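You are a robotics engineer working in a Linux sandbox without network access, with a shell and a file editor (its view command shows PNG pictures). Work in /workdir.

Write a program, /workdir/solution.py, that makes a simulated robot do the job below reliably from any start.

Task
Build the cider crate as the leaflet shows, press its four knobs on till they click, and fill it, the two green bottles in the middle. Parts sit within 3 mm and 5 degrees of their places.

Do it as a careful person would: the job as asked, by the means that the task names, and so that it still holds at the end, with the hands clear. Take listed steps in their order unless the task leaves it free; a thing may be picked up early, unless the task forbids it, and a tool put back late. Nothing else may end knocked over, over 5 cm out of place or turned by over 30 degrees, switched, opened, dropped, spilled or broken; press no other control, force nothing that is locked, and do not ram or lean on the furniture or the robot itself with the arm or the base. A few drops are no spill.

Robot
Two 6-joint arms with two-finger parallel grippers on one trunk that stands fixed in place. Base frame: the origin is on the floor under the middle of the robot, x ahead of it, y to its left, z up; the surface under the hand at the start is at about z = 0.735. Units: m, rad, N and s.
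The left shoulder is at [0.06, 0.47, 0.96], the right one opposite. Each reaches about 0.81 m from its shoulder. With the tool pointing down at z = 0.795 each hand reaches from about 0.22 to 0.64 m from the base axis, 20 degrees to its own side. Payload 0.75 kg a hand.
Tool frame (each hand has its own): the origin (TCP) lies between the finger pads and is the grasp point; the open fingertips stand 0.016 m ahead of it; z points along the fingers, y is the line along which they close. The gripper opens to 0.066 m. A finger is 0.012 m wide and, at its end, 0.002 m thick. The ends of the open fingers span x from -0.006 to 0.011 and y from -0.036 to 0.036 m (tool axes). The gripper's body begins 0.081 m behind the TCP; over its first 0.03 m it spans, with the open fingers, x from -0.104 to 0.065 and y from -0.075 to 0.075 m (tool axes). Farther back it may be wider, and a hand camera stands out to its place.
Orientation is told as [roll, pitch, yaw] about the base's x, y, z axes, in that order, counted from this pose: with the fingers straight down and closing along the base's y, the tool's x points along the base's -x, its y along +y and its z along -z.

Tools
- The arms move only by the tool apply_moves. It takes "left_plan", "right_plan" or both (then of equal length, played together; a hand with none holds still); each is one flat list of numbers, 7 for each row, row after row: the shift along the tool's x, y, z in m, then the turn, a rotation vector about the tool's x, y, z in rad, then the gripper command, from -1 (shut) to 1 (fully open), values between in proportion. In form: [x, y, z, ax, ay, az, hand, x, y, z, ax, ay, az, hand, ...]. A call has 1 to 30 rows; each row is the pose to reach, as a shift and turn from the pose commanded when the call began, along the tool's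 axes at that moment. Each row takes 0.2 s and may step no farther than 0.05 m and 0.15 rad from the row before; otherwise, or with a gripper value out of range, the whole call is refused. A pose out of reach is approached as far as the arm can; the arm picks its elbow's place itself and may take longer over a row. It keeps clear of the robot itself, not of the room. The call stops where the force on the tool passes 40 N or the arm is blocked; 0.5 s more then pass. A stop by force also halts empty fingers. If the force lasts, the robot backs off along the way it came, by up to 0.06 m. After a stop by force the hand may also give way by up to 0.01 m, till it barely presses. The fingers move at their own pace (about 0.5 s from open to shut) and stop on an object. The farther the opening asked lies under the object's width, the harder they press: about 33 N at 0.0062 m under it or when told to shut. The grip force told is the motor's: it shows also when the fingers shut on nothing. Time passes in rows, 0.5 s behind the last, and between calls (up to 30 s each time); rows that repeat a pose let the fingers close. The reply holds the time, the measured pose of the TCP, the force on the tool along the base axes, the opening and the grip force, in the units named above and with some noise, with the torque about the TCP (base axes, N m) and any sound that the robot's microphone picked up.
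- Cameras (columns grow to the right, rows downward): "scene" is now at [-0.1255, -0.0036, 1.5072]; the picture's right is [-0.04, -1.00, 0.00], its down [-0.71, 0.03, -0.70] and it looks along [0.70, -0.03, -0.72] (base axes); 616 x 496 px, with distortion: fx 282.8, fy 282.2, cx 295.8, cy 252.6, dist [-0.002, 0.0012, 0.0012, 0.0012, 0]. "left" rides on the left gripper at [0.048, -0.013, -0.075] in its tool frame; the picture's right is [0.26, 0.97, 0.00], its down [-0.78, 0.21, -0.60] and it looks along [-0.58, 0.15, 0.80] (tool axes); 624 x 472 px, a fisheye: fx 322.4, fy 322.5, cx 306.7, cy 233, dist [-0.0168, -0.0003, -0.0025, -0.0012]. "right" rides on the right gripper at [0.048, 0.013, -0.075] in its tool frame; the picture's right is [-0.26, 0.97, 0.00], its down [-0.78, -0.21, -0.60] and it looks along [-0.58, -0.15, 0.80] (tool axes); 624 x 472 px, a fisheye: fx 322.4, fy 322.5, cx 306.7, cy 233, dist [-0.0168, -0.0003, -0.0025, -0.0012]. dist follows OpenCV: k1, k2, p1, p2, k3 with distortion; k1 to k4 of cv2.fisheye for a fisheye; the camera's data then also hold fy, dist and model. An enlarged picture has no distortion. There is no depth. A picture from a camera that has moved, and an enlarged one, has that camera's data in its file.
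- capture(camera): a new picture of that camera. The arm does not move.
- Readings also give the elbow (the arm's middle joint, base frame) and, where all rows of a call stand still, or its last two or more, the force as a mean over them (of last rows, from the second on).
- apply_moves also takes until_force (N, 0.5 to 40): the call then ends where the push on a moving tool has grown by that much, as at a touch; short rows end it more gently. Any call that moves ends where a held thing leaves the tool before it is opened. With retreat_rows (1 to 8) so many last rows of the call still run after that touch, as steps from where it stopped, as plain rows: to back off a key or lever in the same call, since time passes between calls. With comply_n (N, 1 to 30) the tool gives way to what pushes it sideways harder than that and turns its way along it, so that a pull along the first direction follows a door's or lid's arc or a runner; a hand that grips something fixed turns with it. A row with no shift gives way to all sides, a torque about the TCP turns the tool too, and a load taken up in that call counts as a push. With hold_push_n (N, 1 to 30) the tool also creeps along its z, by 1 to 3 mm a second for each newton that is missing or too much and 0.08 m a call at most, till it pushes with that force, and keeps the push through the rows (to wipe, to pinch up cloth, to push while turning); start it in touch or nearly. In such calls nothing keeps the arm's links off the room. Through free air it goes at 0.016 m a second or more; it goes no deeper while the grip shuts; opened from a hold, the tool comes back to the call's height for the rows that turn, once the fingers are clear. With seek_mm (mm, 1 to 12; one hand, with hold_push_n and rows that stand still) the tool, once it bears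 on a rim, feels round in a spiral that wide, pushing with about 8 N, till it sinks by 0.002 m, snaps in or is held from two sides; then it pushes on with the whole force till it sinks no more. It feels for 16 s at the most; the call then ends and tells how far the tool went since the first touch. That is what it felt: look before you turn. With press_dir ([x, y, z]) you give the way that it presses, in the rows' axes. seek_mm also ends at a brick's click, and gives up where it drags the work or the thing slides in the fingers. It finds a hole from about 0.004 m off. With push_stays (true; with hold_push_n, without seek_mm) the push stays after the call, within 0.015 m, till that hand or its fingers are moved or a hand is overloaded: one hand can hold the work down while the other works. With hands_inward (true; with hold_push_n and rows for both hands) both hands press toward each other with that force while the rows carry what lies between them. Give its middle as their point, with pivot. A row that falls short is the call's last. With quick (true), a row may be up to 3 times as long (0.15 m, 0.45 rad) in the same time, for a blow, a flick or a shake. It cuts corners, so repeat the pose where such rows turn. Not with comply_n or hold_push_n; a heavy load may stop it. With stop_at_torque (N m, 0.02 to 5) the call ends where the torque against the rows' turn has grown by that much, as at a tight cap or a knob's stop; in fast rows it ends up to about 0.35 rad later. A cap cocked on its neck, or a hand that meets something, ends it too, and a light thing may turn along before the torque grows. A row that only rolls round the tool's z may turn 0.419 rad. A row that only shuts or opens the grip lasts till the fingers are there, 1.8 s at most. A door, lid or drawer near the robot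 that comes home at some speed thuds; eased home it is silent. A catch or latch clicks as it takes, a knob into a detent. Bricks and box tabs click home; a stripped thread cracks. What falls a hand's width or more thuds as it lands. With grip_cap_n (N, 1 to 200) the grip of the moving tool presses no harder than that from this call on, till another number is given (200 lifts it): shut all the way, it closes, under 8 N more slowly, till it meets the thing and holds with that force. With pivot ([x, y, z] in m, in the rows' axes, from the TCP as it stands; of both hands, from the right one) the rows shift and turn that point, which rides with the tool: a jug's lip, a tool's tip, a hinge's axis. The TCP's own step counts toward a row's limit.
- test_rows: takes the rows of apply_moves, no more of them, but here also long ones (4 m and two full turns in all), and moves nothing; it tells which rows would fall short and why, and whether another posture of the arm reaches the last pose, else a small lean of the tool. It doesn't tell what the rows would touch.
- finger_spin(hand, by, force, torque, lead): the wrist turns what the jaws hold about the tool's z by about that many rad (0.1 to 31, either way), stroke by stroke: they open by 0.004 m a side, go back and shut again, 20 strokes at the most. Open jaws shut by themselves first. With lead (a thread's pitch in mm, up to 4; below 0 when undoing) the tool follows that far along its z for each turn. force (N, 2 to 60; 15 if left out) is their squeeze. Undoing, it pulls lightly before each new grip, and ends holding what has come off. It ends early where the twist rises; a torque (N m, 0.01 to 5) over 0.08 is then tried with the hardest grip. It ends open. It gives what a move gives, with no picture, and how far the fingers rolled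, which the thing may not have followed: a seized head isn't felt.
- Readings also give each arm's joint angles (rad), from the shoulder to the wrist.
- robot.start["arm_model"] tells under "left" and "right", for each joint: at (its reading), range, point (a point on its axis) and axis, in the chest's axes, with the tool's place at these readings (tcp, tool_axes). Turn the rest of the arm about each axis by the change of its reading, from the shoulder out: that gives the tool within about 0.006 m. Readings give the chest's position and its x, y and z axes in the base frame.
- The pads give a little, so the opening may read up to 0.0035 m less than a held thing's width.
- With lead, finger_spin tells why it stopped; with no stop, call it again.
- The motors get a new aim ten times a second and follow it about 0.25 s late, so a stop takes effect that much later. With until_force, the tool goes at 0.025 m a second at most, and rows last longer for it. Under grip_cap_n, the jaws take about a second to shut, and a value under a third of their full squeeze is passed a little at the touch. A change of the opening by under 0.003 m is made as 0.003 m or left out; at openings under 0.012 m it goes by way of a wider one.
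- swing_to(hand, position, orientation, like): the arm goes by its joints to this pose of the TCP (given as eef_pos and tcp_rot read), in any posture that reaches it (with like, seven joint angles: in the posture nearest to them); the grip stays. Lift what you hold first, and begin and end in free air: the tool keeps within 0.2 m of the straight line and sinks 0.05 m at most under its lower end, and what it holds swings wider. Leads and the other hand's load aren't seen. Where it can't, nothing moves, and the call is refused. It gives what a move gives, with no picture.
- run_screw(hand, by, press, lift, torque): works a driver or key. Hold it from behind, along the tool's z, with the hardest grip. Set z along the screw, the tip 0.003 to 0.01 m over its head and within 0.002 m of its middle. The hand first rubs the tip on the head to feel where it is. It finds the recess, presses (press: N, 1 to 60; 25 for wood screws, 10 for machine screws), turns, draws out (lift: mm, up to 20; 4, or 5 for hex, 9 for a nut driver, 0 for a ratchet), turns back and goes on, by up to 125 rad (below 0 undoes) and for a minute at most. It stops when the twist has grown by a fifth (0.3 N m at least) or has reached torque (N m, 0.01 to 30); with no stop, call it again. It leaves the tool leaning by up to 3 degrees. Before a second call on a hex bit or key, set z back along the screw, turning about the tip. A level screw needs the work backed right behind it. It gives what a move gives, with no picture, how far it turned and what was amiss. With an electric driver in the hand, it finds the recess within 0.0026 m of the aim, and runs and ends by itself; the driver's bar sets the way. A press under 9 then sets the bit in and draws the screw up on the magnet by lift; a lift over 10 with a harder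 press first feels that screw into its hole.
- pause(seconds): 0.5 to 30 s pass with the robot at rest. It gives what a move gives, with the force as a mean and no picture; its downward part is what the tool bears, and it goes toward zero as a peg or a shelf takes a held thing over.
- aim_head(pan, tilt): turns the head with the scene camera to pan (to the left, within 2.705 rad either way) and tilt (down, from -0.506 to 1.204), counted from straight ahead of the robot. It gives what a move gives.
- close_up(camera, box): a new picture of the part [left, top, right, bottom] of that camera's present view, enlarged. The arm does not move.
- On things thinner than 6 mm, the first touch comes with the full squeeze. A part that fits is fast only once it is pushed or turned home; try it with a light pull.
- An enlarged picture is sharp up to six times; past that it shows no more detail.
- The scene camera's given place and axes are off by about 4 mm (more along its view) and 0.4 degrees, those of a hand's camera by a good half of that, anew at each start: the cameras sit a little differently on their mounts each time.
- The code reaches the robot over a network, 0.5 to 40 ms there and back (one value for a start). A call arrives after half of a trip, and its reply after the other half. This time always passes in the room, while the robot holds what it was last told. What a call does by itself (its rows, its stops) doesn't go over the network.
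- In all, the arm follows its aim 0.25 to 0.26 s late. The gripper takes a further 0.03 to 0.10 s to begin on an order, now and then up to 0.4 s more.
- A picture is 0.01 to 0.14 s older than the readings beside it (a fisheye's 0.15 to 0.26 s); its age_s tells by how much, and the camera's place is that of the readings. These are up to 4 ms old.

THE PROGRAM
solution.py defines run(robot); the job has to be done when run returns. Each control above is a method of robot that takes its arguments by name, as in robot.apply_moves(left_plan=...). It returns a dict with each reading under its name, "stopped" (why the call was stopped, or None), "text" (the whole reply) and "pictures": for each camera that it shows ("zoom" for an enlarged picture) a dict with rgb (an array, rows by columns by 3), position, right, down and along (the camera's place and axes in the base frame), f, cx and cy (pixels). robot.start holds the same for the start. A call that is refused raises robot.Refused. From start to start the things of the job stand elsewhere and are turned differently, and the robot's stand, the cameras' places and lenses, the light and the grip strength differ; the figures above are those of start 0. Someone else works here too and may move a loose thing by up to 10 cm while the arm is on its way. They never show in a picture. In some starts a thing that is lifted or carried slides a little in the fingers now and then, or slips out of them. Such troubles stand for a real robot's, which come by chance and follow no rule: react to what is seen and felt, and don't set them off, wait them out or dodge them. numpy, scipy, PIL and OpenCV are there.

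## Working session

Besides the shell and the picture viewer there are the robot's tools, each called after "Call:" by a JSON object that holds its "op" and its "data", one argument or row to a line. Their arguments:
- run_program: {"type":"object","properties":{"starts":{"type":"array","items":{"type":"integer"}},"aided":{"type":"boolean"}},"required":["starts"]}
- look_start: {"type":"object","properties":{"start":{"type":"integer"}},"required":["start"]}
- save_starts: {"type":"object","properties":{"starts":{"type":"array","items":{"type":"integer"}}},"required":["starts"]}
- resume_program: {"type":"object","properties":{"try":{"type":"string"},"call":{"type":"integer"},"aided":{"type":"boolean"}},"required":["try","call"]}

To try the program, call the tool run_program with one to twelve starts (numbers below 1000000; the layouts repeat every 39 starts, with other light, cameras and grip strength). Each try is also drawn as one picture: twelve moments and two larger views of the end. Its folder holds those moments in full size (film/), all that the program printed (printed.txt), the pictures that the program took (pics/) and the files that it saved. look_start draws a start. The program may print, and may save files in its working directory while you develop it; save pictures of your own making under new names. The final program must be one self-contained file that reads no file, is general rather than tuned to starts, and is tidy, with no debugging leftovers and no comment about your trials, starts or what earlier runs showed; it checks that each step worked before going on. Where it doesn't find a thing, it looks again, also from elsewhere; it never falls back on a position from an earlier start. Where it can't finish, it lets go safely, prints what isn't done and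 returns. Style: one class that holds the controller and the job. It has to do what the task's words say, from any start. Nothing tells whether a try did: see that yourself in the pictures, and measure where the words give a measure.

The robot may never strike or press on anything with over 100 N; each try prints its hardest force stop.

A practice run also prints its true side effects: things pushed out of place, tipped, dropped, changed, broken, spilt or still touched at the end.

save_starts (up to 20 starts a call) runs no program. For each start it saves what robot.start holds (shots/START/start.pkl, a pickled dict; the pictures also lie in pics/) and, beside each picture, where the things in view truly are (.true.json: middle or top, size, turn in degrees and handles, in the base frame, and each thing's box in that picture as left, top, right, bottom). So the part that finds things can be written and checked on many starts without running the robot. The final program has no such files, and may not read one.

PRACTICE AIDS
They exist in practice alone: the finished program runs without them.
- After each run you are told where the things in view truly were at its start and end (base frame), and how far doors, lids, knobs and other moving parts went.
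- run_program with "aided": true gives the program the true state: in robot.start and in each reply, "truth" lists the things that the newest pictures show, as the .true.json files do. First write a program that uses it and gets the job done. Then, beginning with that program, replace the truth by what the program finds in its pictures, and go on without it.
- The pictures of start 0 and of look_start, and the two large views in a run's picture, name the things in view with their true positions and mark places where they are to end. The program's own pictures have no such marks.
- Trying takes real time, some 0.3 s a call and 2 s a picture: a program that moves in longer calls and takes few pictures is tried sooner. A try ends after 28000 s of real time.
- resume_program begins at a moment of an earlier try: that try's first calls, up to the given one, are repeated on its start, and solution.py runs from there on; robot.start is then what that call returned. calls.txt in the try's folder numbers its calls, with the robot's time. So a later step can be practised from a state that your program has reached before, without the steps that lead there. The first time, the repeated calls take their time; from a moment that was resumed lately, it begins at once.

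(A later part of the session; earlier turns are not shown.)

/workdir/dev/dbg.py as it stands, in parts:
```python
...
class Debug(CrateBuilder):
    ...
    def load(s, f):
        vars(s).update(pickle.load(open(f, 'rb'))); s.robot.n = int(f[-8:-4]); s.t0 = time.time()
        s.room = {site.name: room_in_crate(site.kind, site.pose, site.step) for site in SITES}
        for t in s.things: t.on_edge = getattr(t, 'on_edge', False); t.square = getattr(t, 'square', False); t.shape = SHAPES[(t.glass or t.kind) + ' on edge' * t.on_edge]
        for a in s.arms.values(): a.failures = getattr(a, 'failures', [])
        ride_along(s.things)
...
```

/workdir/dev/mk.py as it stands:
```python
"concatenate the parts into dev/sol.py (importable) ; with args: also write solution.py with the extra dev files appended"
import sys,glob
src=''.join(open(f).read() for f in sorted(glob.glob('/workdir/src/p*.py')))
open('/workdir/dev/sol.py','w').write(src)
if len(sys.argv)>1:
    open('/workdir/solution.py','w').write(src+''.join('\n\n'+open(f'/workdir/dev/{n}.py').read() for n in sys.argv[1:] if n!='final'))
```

Call:
{"op": "run_program", "data": {
  "starts": [248,249,250,251,252,253,254,255,256,257,258,259]
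}}

```text
start 248: the program ran to its end; ended at 1372 s after 894 calls; force stops 0; side effects: none; picture: runs/049_start248/film.png
truly, at the start (base frame, m): crate floor middle [0.503, 0.09, 0.785], turned -91.0 degrees; short slat middle [0.506, 0.301, 0.744], turned -10.0 degrees; long slat middle [0.306, 0.461, 0.744], turned -82.0 degrees; short slat middle [0.52, 0.356, 0.744], turned 0.0 degrees; long slat middle [0.375, 0.384, 0.744], turned 88.0 degrees; short slat middle [0.524, 0.43, 0.744], turned 4.0 degrees; long slat middle [0.301, 0.124, 0.744], turned 90.0 degrees; short slat middle [0.548, 0.549, 0.744], turned 164.0 degrees; long slat middle [0.372, 0.118, 0.744], turned -88.0 degrees; cross divider middle [0.34, -0.08, 0.773], turned 0.0 degrees; cross divider middle [0.34, -0.13, 0.773], turned 0.0 degrees; stubby cider bottle middle [0.457, -0.09, 0.82], turned -174.0 degrees; stubby apple juice bottle middle [0.44, -0.19, 0.82], turned -83.0 degrees; stubby cider bottle middle [0.463, -0.29, 0.82], turned -98.0 degrees; stubby cider bottle middle [0.549, -0.1, 0.82], turned -80.0 degrees; stubby apple juice bottle middle [0.641, -0.201, 0.82], turned -94.0 degrees
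truly, at the end (base frame, m): crate floor middle [0.362, 0.077, 0.785], turned 0.0 degrees; short slat middle [0.252, 0.078, 0.758], turned -90.0 degrees; long slat middle [0.362, 0.001, 0.812], turned 180.0 degrees; short slat middle [0.473, 0.078, 0.758], turned 90.0 degrees; long slat middle [0.362, 0.154, 0.812], turned 180.0 degrees; short slat middle [0.252, 0.078, 0.794], turned -90.0 degrees; long slat middle [0.362, 0.001, 0.776], turned 0.0 degrees; short slat middle [0.473, 0.077, 0.794], turned 90.0 degrees; long slat middle [0.363, 0.154, 0.776], turned 0.0 degrees; cross divider middle [0.397, 0.078, 0.779], turned 90.0 degrees; cross divider middle [0.329, 0.078, 0.779], turned 92.0 degrees; stubby cider bottle middle [0.43, 0.043, 0.834], turned -99.0 degrees; stubby apple juice bottle middle [0.363, 0.111, 0.834], turned 98.0 degrees; stubby cider bottle middle [0.431, 0.111, 0.834], turned 81.0 degrees; stubby cider bottle middle [0.295, 0.045, 0.834], turned -96.0 degrees; stubby apple juice bottle middle [0.362, 0.043, 0.834], turned -107.0 degrees
Looking anew: a long is not where it was
The crate is built, its knobs have clicked and it is filled.

start 249: the program ran to its end; ended at 1249 s after 857 calls; force stops 0; side effects: none; picture: runs/049_start249/film.png
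truly, at the start (base frame, m): crate floor middle [0.54, 0.028, 0.785], turned -97.0 degrees; short slat middle [0.502, 0.206, 0.744], turned 0.0 degrees; long slat middle [0.282, 0.334, 0.744], turned -79.0 degrees; short slat middle [0.634, 0.262, 0.744], turned -2.0 degrees; long slat middle [0.362, 0.334, 0.744], turned 99.0 degrees; short slat middle [0.651, 0.34, 0.744], turned -174.0 degrees; long slat middle [0.277, 0.07, 0.744], turned -85.0 degrees; short slat middle [0.517, 0.492, 0.744], turned -48.0 degrees; long slat middle [0.352, 0.073, 0.744], turned -79.0 degrees; cross divider middle [0.34, -0.18, 0.773], turned 0.0 degrees; cross divider middle [0.34, -0.23, 0.773], turned 0.0 degrees; stubby cider bottle middle [0.518, -0.185, 0.82], turned -76.0 degrees; stubby apple juice bottle middle [0.447, -0.298, 0.82], turned 29.0 degrees; stubby cider bottle middle [0.459, -0.409, 0.82], turned -87.0 degrees; stubby cider bottle middle [0.665, -0.278, 0.82], turned -12.0 degrees; stubby apple juice bottle middle [0.571, -0.301, 0.82], turned -115.0 degrees
truly, at the end (base frame, m): crate floor middle [0.366, 0.018, 0.785], turned 179.0 degrees; short slat middle [0.256, 0.019, 0.758], turned -91.0 degrees; long slat middle [0.365, -0.058, 0.812], turned 179.0 degrees; short slat middle [0.477, 0.018, 0.794], turned -91.0 degrees; long slat middle [0.367, 0.095, 0.776], turned 179.0 degrees; short slat middle [0.256, 0.02, 0.794], turned 89.0 degrees; long slat middle [0.367, 0.095, 0.812], turned -1.0 degrees; short slat middle [0.477, 0.017, 0.758], turned 89.0 degrees; long slat middle [0.366, -0.058, 0.776], turned -1.0 degrees; cross divider middle [0.4, 0.018, 0.779], turned 90.0 degrees; cross divider middle [0.332, 0.018, 0.779], turned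 90.0 degrees; stubby cider bottle middle [0.434, 0.052, 0.834], turned 28.0 degrees; stubby apple juice bottle middle [0.367, 0.052, 0.834], turned 119.0 degrees; stubby cider bottle middle [0.433, -0.015, 0.834], turned -90.0 degrees; stubby cider bottle middle [0.298, -0.013, 0.834], turned -11.0 degrees; stubby apple juice bottle middle [0.366, -0.015, 0.834], turned -101.0 degrees
Looking anew: a long is not where it was
The crate is built, its knobs have clicked and it is filled.

start 250: the program ran to its end; ended at 1381 s after 881 calls; force stops 0; side effects: none; picture: runs/049_start250/film.png
truly, at the start (base frame, m): crate floor middle [0.538, 0.098, 0.785], turned -84.0 degrees; short slat middle [0.566, 0.28, 0.744], turned 11.0 degrees; long slat middle [0.315, 0.407, 0.744], turned -90.0 degrees; short slat middle [0.548, 0.345, 0.744], turned -7.0 degrees; long slat middle [0.388, 0.418, 0.744], turned -86.0 degrees; short slat middle [0.579, 0.397, 0.744], turned 2.0 degrees; long slat middle [0.271, 0.095, 0.744], turned -84.0 degrees; short slat middle [0.507, 0.576, 0.744], turned 43.0 degrees; long slat middle [0.396, 0.089, 0.744], turned -86.0 degrees; cross divider middle [0.34, -0.08, 0.773], turned 0.0 degrees; cross divider middle [0.34, -0.13, 0.773], turned 0.0 degrees; stubby cider bottle middle [0.477, -0.09, 0.82], turned -83.0 degrees; stubby apple juice bottle middle [0.48, -0.198, 0.82], turned -112.0 degrees; stubby cider bottle middle [0.465, -0.286, 0.82], turned -100.0 degrees; stubby cider bottle middle [0.583, -0.096, 0.82], turned -73.0 degrees; stubby apple juice bottle middle [0.602, -0.21, 0.82], turned -90.0 degrees
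truly, at the end (base frame, m): crate floor middle [0.362, 0.094, 0.785], turned -2.0 degrees; short slat middle [0.472, 0.092, 0.794], turned -91.0 degrees; long slat middle [0.363, 0.17, 0.812], turned -1.0 degrees; short slat middle [0.253, 0.096, 0.758], turned -91.0 degrees; long slat middle [0.36, 0.018, 0.776], turned -1.0 degrees; short slat middle [0.252, 0.097, 0.794], turned -91.0 degrees; long slat middle [0.36, 0.018, 0.812], turned 179.0 degrees; short slat middle [0.472, 0.091, 0.758], turned 89.0 degrees; long slat middle [0.364, 0.17, 0.776], turned -1.0 degrees; cross divider middle [0.396, 0.093, 0.779], turned 89.0 degrees; cross divider middle [0.328, 0.095, 0.779], turned 90.0 degrees; stubby cider bottle middle [0.429, 0.058, 0.834], turned -25.0 degrees; stubby apple juice bottle middle [0.363, 0.128, 0.834], turned -53.0 degrees; stubby cider bottle middle [0.432, 0.126, 0.834], turned -103.0 degrees; stubby cider bottle middle [0.295, 0.129, 0.834], turned -29.0 degrees; stubby apple juice bottle middle [0.361, 0.06, 0.834], turned -62.0 degrees
Looking anew: a short is not where it was
The crate is built, its knobs have clicked and it is filled.

start 251: the program ran to its end; ended at 1225 s after 823 calls; force stops 0; side effects: none; picture: runs/049_start251/film.png
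truly, at the start (base frame, m): crate floor middle [0.495, 0.029, 0.785], turned -94.0 degrees; short slat middle [0.492, 0.202, 0.744], turned 176.0 degrees; long slat middle [0.298, 0.236, 0.744], turned 88.0 degrees; short slat middle [0.489, 0.259, 0.744], turned 8.0 degrees; long slat middle [0.354, 0.275, 0.744], turned -85.0 degrees; short slat middle [0.484, 0.459, 0.744], turned -8.0 degrees; long slat middle [0.273, -0.038, 0.744], turned -86.0 degrees; short slat middle [0.655, 0.384, 0.744], turned 15.0 degrees; long slat middle [0.363, 0.013, 0.744], turned -87.0 degrees; cross divider middle [0.34, -0.18, 0.773], turned 0.0 degrees; cross divider middle [0.34, -0.23, 0.773], turned 0.0 degrees; stubby cider bottle middle [0.555, -0.214, 0.82], turned -68.0 degrees; stubby apple juice bottle middle [0.45, -0.29, 0.82], turned -95.0 degrees; stubby cider bottle middle [0.441, -0.413, 0.82], turned -162.0 degrees; stubby cider bottle middle [0.659, -0.281, 0.82], turned 18.0 degrees; stubby apple juice bottle middle [0.57, -0.295, 0.82], turned -90.0 degrees
truly, at the end (base frame, m): crate floor middle [0.452, -0.598, 0.785], turned -165.0 degrees; short slat middle [0.559, -0.571, 0.794], turned -75.0 degrees; long slat middle [0.471, -0.673, 0.812], turned 15.0 degrees; short slat middle [0.559, -0.571, 0.758], turned -75.0 degrees; long slat middle [0.432, -0.524, 0.812], turned -165.0 degrees; short slat middle [0.345, -0.626, 0.794], turned -75.0 degrees; long slat middle [0.472, -0.672, 0.776], turned -166.0 degrees; short slat middle [0.345, -0.626, 0.758], turned -75.0 degrees; long slat middle [0.433, -0.524, 0.776], turned -165.0 degrees; cross divider middle [0.419, -0.607, 0.779], turned -76.0 degrees; cross divider middle [0.485, -0.591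, 0.779], turned -76.0 degrees; stubby cider bottle middle [0.509, -0.549, 0.834], turned -53.0 degrees; stubby apple juice bottle middle [0.461, -0.631, 0.834], turned -80.0 degrees; stubby cider bottle middle [0.526, -0.613, 0.834], turned -146.0 degrees; stubby cider bottle middle [0.378, -0.583, 0.834], turned -70.0 degrees; stubby apple juice bottle middle [0.443, -0.566, 0.834], turned -75.0 degrees
Looking anew: a short is not where it was
The crate is built, its knobs have clicked and it is filled.

start 252: the program ran to its end; ended at 1390 s after 906 calls; force stops 0; side effects: none; picture: runs/049_start252/film.png
truly, at the start (base frame, m): crate floor middle [0.487, -0.068, 0.785], turned -93.0 degrees; short slat middle [0.539, 0.174, 0.744], turned 158.0 degrees; long slat middle [0.279, 0.266, 0.744], turned 81.0 degrees; short slat middle [0.529, 0.098, 0.744], turned 179.0 degrees; long slat middle [0.385, 0.268, 0.744], turned -88.0 degrees; short slat middle [0.532, 0.4, 0.744], turned -145.0 degrees; long slat middle [0.272, -0.006, 0.744], turned -84.0 degrees; short slat middle [0.554, 0.276, 0.744], turned -13.0 degrees; long slat middle [0.35, -0.034, 0.744], turned -84.0 degrees; cross divider middle [0.34, -0.23, 0.773], turned 0.0 degrees; cross divider middle [0.34, -0.28, 0.773], turned 0.0 degrees; stubby cider bottle middle [0.518, -0.262, 0.82], turned -121.0 degrees; stubby apple juice bottle middle [0.469, -0.352, 0.82], turned -100.0 degrees; stubby cider bottle middle [0.444, -0.473, 0.82], turned -51.0 degrees; stubby cider bottle middle [0.776, -0.36, 0.82], turned 34.0 degrees; stubby apple juice bottle middle [0.557, -0.358, 0.82], turned -95.0 degrees
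truly, at the end (base frame, m): crate floor middle [0.415, -0.666, 0.785], turned -180.0 degrees; short slat middle [0.526, -0.665, 0.758], turned 90.0 degrees; long slat middle [0.414, -0.589, 0.812], turned 0.0 degrees; short slat middle [0.305, -0.666, 0.758], turned 90.0 degrees; long slat middle [0.416, -0.742, 0.812], turned -180.0 degrees; short slat middle [0.305, -0.666, 0.794], turned -90.0 degrees; long slat middle [0.415, -0.589, 0.776], turned -180.0 degrees; short slat middle [0.526, -0.665, 0.794], turned 91.0 degrees; long slat middle [0.415, -0.742, 0.776], turned -180.0 degrees; cross divider middle [0.449, -0.665, 0.779], turned -90.0 degrees; cross divider middle [0.382, -0.666, 0.779], turned -91.0 degrees; stubby cider bottle middle [0.484, -0.7, 0.834], turned -120.0 degrees; stubby apple juice bottle middle [0.414, -0.632, 0.834], turned -105.0 degrees; stubby cider bottle middle [0.482, -0.633, 0.834], turned -46.0 degrees; stubby cider bottle middle [0.347, -0.632, 0.834], turned -73.0 degrees; stubby apple juice bottle middle [0.416, -0.7, 0.834], turned 71.0 degrees
Looking anew: a short is not where it was
Looking anew: the right arm was stopped: stopped in row 4 (right hand): the held thing left the tool; the commanded pose is now the measured one
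The crate is built, its knobs have clicked and it is filled.

start 253: the program ran to its end; ended at 1247 s after 813 calls; force stops 0; side effects: none; picture: runs/049_start253/film.png
truly, at the start (base frame, m): crate floor middle [0.531, -0.084, 0.785], turned -100.0 degrees; short slat middle [0.553, 0.1, 0.744], turned 1.0 degrees; long slat middle [0.275, 0.169, 0.744], turned 88.0 degrees; short slat middle [0.522, 0.162, 0.744], turned 3.0 degrees; long slat middle [0.356, 0.197, 0.744], turned -91.0 degrees; short slat middle [0.591, 0.238, 0.744], turned 17.0 degrees; long slat middle [0.295, -0.111, 0.744], turned -83.0 degrees; short slat middle [0.563, 0.379, 0.744], turned -50.0 degrees; long slat middle [0.377, -0.073, 0.744], turned -98.0 degrees; cross divider middle [0.34, -0.28, 0.773], turned 0.0 degrees; cross divider middle [0.34, -0.33, 0.773], turned 0.0 degrees; stubby cider bottle middle [0.557, -0.304, 0.82], turned -82.0 degrees; stubby apple juice bottle middle [0.468, -0.391, 0.82], turned 124.0 degrees; stubby cider bottle middle [0.459, -0.499, 0.82], turned -90.0 degrees; stubby cider bottle middle [0.657, -0.39, 0.82], turned -132.0 degrees; stubby apple juice bottle middle [0.557, -0.393, 0.82], turned -94.0 degrees
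truly, at the end (base frame, m): crate floor middle [0.36, -0.7, 0.785], turned 180.0 degrees; short slat middle [0.471, -0.7, 0.758], turned 89.0 degrees; long slat middle [0.36, -0.777, 0.812], turned 0.0 degrees; short slat middle [0.25, -0.699, 0.758], turned -90.0 degrees; long slat middle [0.36, -0.624, 0.812], turned 0.0 degrees; short slat middle [0.25, -0.7, 0.794], turned 90.0 degrees; long slat middle [0.36, -0.776, 0.776], turned 180.0 degrees; short slat middle [0.471, -0.7, 0.794], turned 90.0 degrees; long slat middle [0.361, -0.624, 0.776], turned 180.0 degrees; cross divider middle [0.326, -0.701, 0.779], turned -90.0 degrees; cross divider middle [0.395, -0.701, 0.779], turned -90.0 degrees; stubby cider bottle middle [0.293, -0.734, 0.834], turned -82.0 degrees; stubby apple juice bottle middle [0.362, -0.734, 0.834], turned 126.0 degrees; stubby cider bottle middle [0.428, -0.735, 0.834], turned -90.0 degrees; stubby cider bottle middle [0.292, -0.667, 0.834], turned 136.0 degrees; stubby apple juice bottle middle [0.361, -0.667, 0.834], turned -94.0 degrees
Looking anew: a short is not where it was
Looking anew: the left arm was stopped: stopped in row 6 (left hand): the held thing left the tool; the commanded pose is now the measured one
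The crate is built, its knobs have clicked and it is filled.

start 254: the program ran to its end; ended at 1414 s after 868 calls; force stops 0; side effects: porch crate knob2 on the floor; picture: runs/049_start254/film.png
truly, at the start (base frame, m): crate floor middle [0.51, -0.09, 0.785], turned -74.0 degrees; short slat middle [0.559, 0.095, 0.744], turned -5.0 degrees; long slat middle [0.419, 0.35, 0.744], turned -178.0 degrees; short slat middle [0.565, 0.143, 0.744], turned -2.0 degrees; long slat middle [0.351, 0.177, 0.744], turned -91.0 degrees; short slat middle [0.586, 0.215, 0.744], turned 7.0 degrees; long slat middle [0.275, -0.045, 0.744], turned -91.0 degrees; short slat middle [0.614, 0.288, 0.744], turned -11.0 degrees; long slat middle [0.345, -0.107, 0.744], turned -82.0 degrees; cross divider middle [0.34, -0.28, 0.773], turned 0.0 degrees; cross divider middle [0.34, -0.33, 0.773], turned 0.0 degrees; stubby cider bottle middle [0.466, -0.302, 0.82], turned -122.0 degrees; stubby apple juice bottle middle [0.486, -0.407, 0.82], turned -78.0 degrees; stubby cider bottle middle [0.451, -0.513, 0.82], turned -100.0 degrees; stubby cider bottle middle [0.735, -0.373, 0.82], turned -100.0 degrees; stubby apple juice bottle middle [0.611, -0.313, 0.82], turned -73.0 degrees
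truly, at the end (base frame, m): crate floor middle [0.401, -0.707, 0.785], turned -179.0 degrees; short slat middle [0.291, -0.708, 0.758], turned -89.0 degrees; long slat middle [0.4, -0.63, 0.812], turned 1.0 degrees; short slat middle [0.511, -0.704, 0.794], turned 91.0 degrees; long slat middle [0.402, -0.783, 0.812], turned -179.0 degrees; short slat middle [0.511, -0.704, 0.758], turned -89.0 degrees; long slat middle [0.402, -0.783, 0.776], turned -179.0 degrees; short slat middle [0.291, -0.708, 0.794], turned 91.0 degrees; long slat middle [0.4, -0.63, 0.776], turned -179.0 degrees; cross divider middle [0.436, -0.707, 0.779], turned -89.0 degrees; cross divider middle [0.367, -0.707, 0.779], turned -89.0 degrees; stubby cider bottle middle [0.466, -0.302, 0.82], turned -122.0 degrees; stubby apple juice bottle middle [0.486, -0.407, 0.82], turned -78.0 degrees; stubby cider bottle middle [0.451, -0.513, 0.82], turned -100.0 degrees; stubby cider bottle middle [0.735, -0.373, 0.82], turned -100.0 degrees; stubby apple juice bottle middle [0.611, -0.313, 0.82], turned -73.0 degrees
Looking anew: a crate is not where it was
Looking anew: a knob does not click
Looking anew: a knob does not click
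Looking anew: a knob does not click
Looking anew: a knob does not click
Looking anew: a knob does not click
Looking anew: a knob does not click
Looking anew: a knob is not to be found
Looking anew: a knob is not to be found
Looking anew: a knob is not to be found
Stopped: a knob is not to be found. Knobs not pressed home: 0. Not in place: 1 x knob, 6 x bottle

start 255: the program ran to its end; ended at 1238 s after 856 calls; force stops 0; side effects: none; picture: runs/049_start255/film.png
truly, at the start (base frame, m): crate floor middle [0.494, 0.028, 0.785], turned 101.0 degrees; short slat middle [0.434, 0.278, 0.744], turned 85.0 degrees; long slat middle [0.295, 0.356, 0.744], turned -89.0 degrees; short slat middle [0.654, 0.306, 0.744], turned -176.0 degrees; long slat middle [0.342, 0.365, 0.744], turned -88.0 degrees; short slat middle [0.529, 0.498, 0.744], turned -169.0 degrees; long slat middle [0.294, 0.062, 0.744], turned -94.0 degrees; short slat middle [0.592, 0.386, 0.744], turned -3.0 degrees; long slat middle [0.343, 0.087, 0.744], turned -90.0 degrees; cross divider middle [0.34, -0.13, 0.773], turned 0.0 degrees; cross divider middle [0.34, -0.18, 0.773], turned 0.0 degrees; stubby cider bottle middle [0.486, -0.165, 0.82], turned 177.0 degrees; stubby apple juice bottle middle [0.442, -0.244, 0.82], turned -103.0 degrees; stubby cider bottle middle [0.438, -0.346, 0.82], turned 158.0 degrees; stubby cider bottle middle [0.57, -0.155, 0.82], turned -90.0 degrees; stubby apple juice bottle middle [0.527, -0.246, 0.82], turned 10.0 degrees
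truly, at the end (base frame, m): crate floor middle [0.369, 0.041, 0.785], turned 179.0 degrees; short slat middle [0.259, 0.043, 0.758], turned 89.0 degrees; long slat middle [0.37, 0.117, 0.812], turned -1.0 degrees; short slat middle [0.479, 0.039, 0.794], turned 89.0 degrees; long slat middle [0.37, 0.117, 0.776], turned -1.0 degrees; short slat middle [0.479, 0.038, 0.758], turned -91.0 degrees; long slat middle [0.367, -0.036, 0.812], turned 179.0 degrees; short slat middle [0.259, 0.043, 0.794], turned -91.0 degrees; long slat middle [0.368, -0.036, 0.776], turned -1.0 degrees; cross divider middle [0.404, 0.04, 0.779], turned 89.0 degrees; cross divider middle [0.335, 0.041, 0.779], turned 88.0 degrees; stubby cider bottle middle [0.437, 0.075, 0.834], turned -63.0 degrees; stubby apple juice bottle middle [0.37, 0.007, 0.834], turned -44.0 degrees; stubby cider bottle middle [0.436, 0.006, 0.834], turned 145.0 degrees; stubby cider bottle middle [0.301, 0.009, 0.834], turned -91.0 degrees; stubby apple juice bottle middle [0.369, 0.075, 0.834], turned -5.0 degrees
The crate is built, its knobs have clicked and it is filled.

start 256: the program ran to its end; ended at 1450 s after 895 calls; force stops 0; side effects: none; picture: runs/049_start256/film.png
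truly, at the start (base frame, m): crate floor middle [0.574, 0.175, 0.785], turned -97.0 degrees; short slat middle [0.562, 0.342, 0.744], turned -2.0 degrees; long slat middle [0.33, 0.438, 0.744], turned 98.0 degrees; short slat middle [0.557, 0.404, 0.744], turned 0.0 degrees; long slat middle [0.418, 0.423, 0.744], turned -84.0 degrees; short slat middle [0.602, 0.451, 0.744], turned 174.0 degrees; long slat middle [0.325, 0.16, 0.744], turned -83.0 degrees; short slat middle [0.589, 0.618, 0.744], turned 70.0 degrees; long slat middle [0.408, 0.151, 0.744], turned -86.0 degrees; cross divider middle [0.39, -0.03, 0.773], turned 0.0 degrees; cross divider middle [0.39, -0.08, 0.773], turned 0.0 degrees; stubby cider bottle middle [0.521, -0.03, 0.82], turned -146.0 degrees; stubby apple juice bottle middle [0.464, -0.15, 0.82], turned -166.0 degrees; stubby cider bottle middle [0.485, -0.255, 0.82], turned 169.0 degrees; stubby cider bottle middle [0.631, -0.052, 0.82], turned -29.0 degrees; stubby apple juice bottle middle [0.663, -0.137, 0.82], turned -98.0 degrees
truly, at the end (base frame, m): crate floor middle [0.433, 0.687, 0.785], turned 75.0 degrees; short slat middle [0.461, 0.794, 0.758], turned -15.0 degrees; long slat middle [0.359, 0.706, 0.812], turned 75.0 degrees; short slat middle [0.462, 0.794, 0.794], turned -15.0 degrees; long slat middle [0.508, 0.668, 0.812], turned 75.0 degrees; short slat middle [0.405, 0.58, 0.794], turned 165.0 degrees; long slat middle [0.359, 0.706, 0.776], turned 75.0 degrees; short slat middle [0.406, 0.58, 0.758], turned 165.0 degrees; long slat middle [0.507, 0.667, 0.776], turned 75.0 degrees; cross divider middle [0.443, 0.72, 0.779], turned -14.0 degrees; cross divider middle [0.425, 0.654, 0.779], turned -14.0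 degrees; stubby cider bottle middle [0.448, 0.612, 0.834], turned -41.0 degrees; stubby apple juice bottle middle [0.466, 0.677, 0.834], turned 90.0 degrees; stubby cider bottle middle [0.484, 0.743, 0.834], turned 67.0 degrees; stubby cider bottle middle [0.383, 0.63, 0.834], turned -134.0 degrees; stubby apple juice bottle middle [0.399, 0.696, 0.834], turned 161.0 degrees
Looking anew: a knob is not where it was
Looking anew: the left arm was stopped: stopped in row 6 (left hand): the held thing left the tool; the commanded pose is now the measured one
The crate is built, its knobs have clicked and it is filled.

start 257: the program ran to its end; ended at 1813 s after 1125 calls; force stops 0; side effects: none; picture: runs/049_start257/film.png
truly, at the start (base frame, m): crate floor middle [0.507, 0.105, 0.785], turned -86.0 degrees; short slat middle [0.475, 0.282, 0.744], turned 11.0 degrees; long slat middle [0.302, 0.422, 0.744], turned -86.0 degrees; short slat middle [0.503, 0.356, 0.744], turned 8.0 degrees; long slat middle [0.352, 0.376, 0.744], turned -90.0 degrees; short slat middle [0.551, 0.423, 0.744], turned 2.0 degrees; long slat middle [0.297, 0.114, 0.744], turned -95.0 degrees; short slat middle [0.497, 0.567, 0.744], turned 135.0 degrees; long slat middle [0.365, 0.114, 0.744], turned -86.0 degrees; cross divider middle [0.34, -0.08, 0.773], turned 0.0 degrees; cross divider middle [0.34, -0.13, 0.773], turned 0.0 degrees; stubby cider bottle middle [0.562, -0.081, 0.82], turned -78.0 degrees; stubby apple juice bottle middle [0.467, -0.108, 0.82], turned 1.0 degrees; stubby cider bottle middle [0.442, -0.237, 0.82], turned 152.0 degrees; stubby cider bottle middle [0.685, -0.174, 0.82], turned -122.0 degrees; stubby apple juice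 bottle middle [0.579, -0.177, 0.82], turned 1.0 degrees
truly, at the end (base frame, m): crate floor middle [0.362, 0.08, 0.785], turned 0.0 degrees; short slat middle [0.252, 0.08, 0.794], turned -90.0 degrees; long slat middle [0.362, 0.004, 0.776], turned 180.0 degrees; short slat middle [0.252, 0.08, 0.758], turned -90.0 degrees; long slat middle [0.362, 0.156, 0.812], turned 0.0 degrees; short slat middle [0.473, 0.08, 0.758], turned 90.0 degrees; long slat middle [0.362, 0.004, 0.812], turned 180.0 degrees; short slat middle [0.473, 0.08, 0.794], turned 90.0 degrees; long slat middle [0.363, 0.156, 0.776], turned 180.0 degrees; cross divider middle [0.396, 0.08, 0.779], turned 90.0 degrees; cross divider middle [0.329, 0.08, 0.779], turned 93.0 degrees; stubby cider bottle middle [0.431, 0.047, 0.834], turned -20.0 degrees; stubby apple juice bottle middle [0.363, 0.113, 0.834], turned 76.0 degrees; stubby cider bottle middle [0.431, 0.115, 0.834], turned -87.0 degrees; stubby cider bottle middle [0.293, 0.046, 0.834], turned -150.0 degrees; stubby apple juice bottle middle [0.362, 0.046, 0.834], turned 30.0 degrees
Looking anew: the left arm was stopped: stopped in row 9 (left hand): the held thing left the tool; the commanded pose is now the measured one
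Looking anew: the left arm was stopped: stopped in row 14 (left hand): the held thing left the tool; the commanded pose is now the measured one
Looking anew: a long is not to be found
Looking anew: a long is not to be found
Looking anew: the left arm was stopped: stopped in row 6 (left hand): the held thing left the tool; the commanded pose is now the measured one
The crate is built, its knobs have clicked and it is filled.

start 258: the program ran to its end; ended at 1374 s after 929 calls; force stops 0; side effects: none; picture: runs/049_start258/film.png
truly, at the start (base frame, m): crate floor middle [0.522, -0.015, 0.785], turned -86.0 degrees; short slat middle [0.52, 0.2, 0.744], turned 0.0 degrees; long slat middle [0.333, 0.324, 0.744], turned 77.0 degrees; short slat middle [0.502, 0.251, 0.744], turned -169.0 degrees; long slat middle [0.498, 0.163, 0.744], turned 0.0 degrees; short slat middle [0.744, 0.277, 0.744], turned 20.0 degrees; long slat middle [0.296, 0.032, 0.744], turned -98.0 degrees; short slat middle [0.499, 0.4, 0.744], turned 155.0 degrees; long slat middle [0.376, -0.005, 0.744], turned -84.0 degrees; cross divider middle [0.34, -0.18, 0.773], turned 0.0 degrees; cross divider middle [0.34, -0.23, 0.773], turned 0.0 degrees; stubby cider bottle middle [0.486, -0.2, 0.82], turned -119.0 degrees; stubby apple juice bottle middle [0.465, -0.301, 0.82], turned -92.0 degrees; stubby cider bottle middle [0.484, -0.381, 0.82], turned -89.0 degrees; stubby cider bottle middle [0.603, -0.208, 0.82], turned -78.0 degrees; stubby apple juice bottle middle [0.574, -0.303, 0.82], turned -97.0 degrees
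truly, at the end (base frame, m): crate floor middle [0.512, -0.559, 0.785], turned -149.0 degrees; short slat middle [0.418, -0.616, 0.794], turned 121.0 degrees; long slat middle [0.552, -0.624, 0.812], turned 31.0 degrees; short slat middle [0.418, -0.616, 0.758], turned 121.0 degrees; long slat middle [0.473, -0.493, 0.812], turned -149.0 degrees; short slat middle [0.607, -0.502, 0.758], turned 121.0 degrees; long slat middle [0.551, -0.624, 0.776], turned -149.0 degrees; short slat middle [0.607, -0.501, 0.794], turned -59.0 degrees; long slat middle [0.473, -0.493, 0.776], turned -149.0 degrees; cross divider middle [0.542, -0.541, 0.779], turned -59.0 degrees; cross divider middle [0.484, -0.576, 0.779], turned -59.0 degrees; stubby cider bottle middle [0.589, -0.552, 0.834], turned -133.0 degrees; stubby apple juice bottle middle [0.53, -0.588, 0.834], turned 164.0 degrees; stubby cider bottle middle [0.554, -0.495, 0.834], turned -177.0 degrees; stubby cider bottle middle [0.472, -0.623, 0.834], turned -165.0 degrees; stubby apple juice bottle middle [0.494, -0.528, 0.834], turned -156.0 degrees
Looking anew: a bottle was off its place
The crate is built, its knobs have clicked and it is filled.

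start 259: the program ran to its end; ended at 1317 s after 858 calls; force stops 0; side effects: none; picture: runs/049_start259/film.png
truly, at the start (base frame, m): crate floor middle [0.586, 0.073, 0.785], turned -79.0 degrees; short slat middle [0.54, 0.265, 0.744], turned 2.0 degrees; long slat middle [0.339, 0.374, 0.744], turned -90.0 degrees; short slat middle [0.57, 0.306, 0.744], turned 0.0 degrees; long slat middle [0.415, 0.366, 0.744], turned -95.0 degrees; short slat middle [0.581, 0.359, 0.744], turned -2.0 degrees; long slat middle [0.363, 0.076, 0.744], turned -88.0 degrees; short slat middle [0.495, 0.514, 0.744], turned 102.0 degrees; long slat middle [0.42, 0.066, 0.744], turned -83.0 degrees; cross divider middle [0.39, -0.13, 0.773], turned 0.0 degrees; cross divider middle [0.39, -0.18, 0.773], turned 0.0 degrees; stubby cider bottle middle [0.529, -0.162, 0.82], turned -95.0 degrees; stubby apple juice bottle middle [0.552, -0.25, 0.82], turned -78.0 degrees; stubby cider bottle middle [0.452, -0.371, 0.82], turned -63.0 degrees; stubby cider bottle middle [0.646, -0.132, 0.82], turned -73.0 degrees; stubby apple juice bottle middle [0.731, -0.216, 0.82], turned -77.0 degrees
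truly, at the end (base frame, m): crate floor middle [0.383, 0.066, 0.785], turned -90.0 degrees; short slat middle [0.383, -0.044, 0.758], turned 180.0 degrees; long slat middle [0.46, 0.065, 0.812], turned -90.0 degrees; short slat middle [0.382, -0.044, 0.794], turned 0.0 degrees; long slat middle [0.46, 0.066, 0.776], turned -90.0 degrees; short slat middle [0.384, 0.177, 0.794], turned 0.0 degrees; long slat middle [0.307, 0.067, 0.776], turned -90.0 degrees; short slat middle [0.384, 0.177, 0.758], turned 180.0 degrees; long slat middle [0.307, 0.067, 0.812], turned -90.0 degrees; cross divider middle [0.384, 0.101, 0.779], turned 0.0 degrees; cross divider middle [0.383, 0.033, 0.779], turned -1.0 degrees; stubby cider bottle middle [0.418, 0.134, 0.834], turned -95.0 degrees; stubby apple juice bottle middle [0.417, 0.065, 0.834], turned -108.0 degrees; stubby cider bottle middle [0.349, 0.134, 0.834], turned -21.0 degrees; stubby cider bottle middle [0.347, 0.0, 0.834], turned -105.0 degrees; stubby apple juice bottle middle [0.348, 0.067, 0.834], turned -7.0 degrees
Looking anew: a short is not where it was
The crate is built, its knobs have clicked and it is filled.
```

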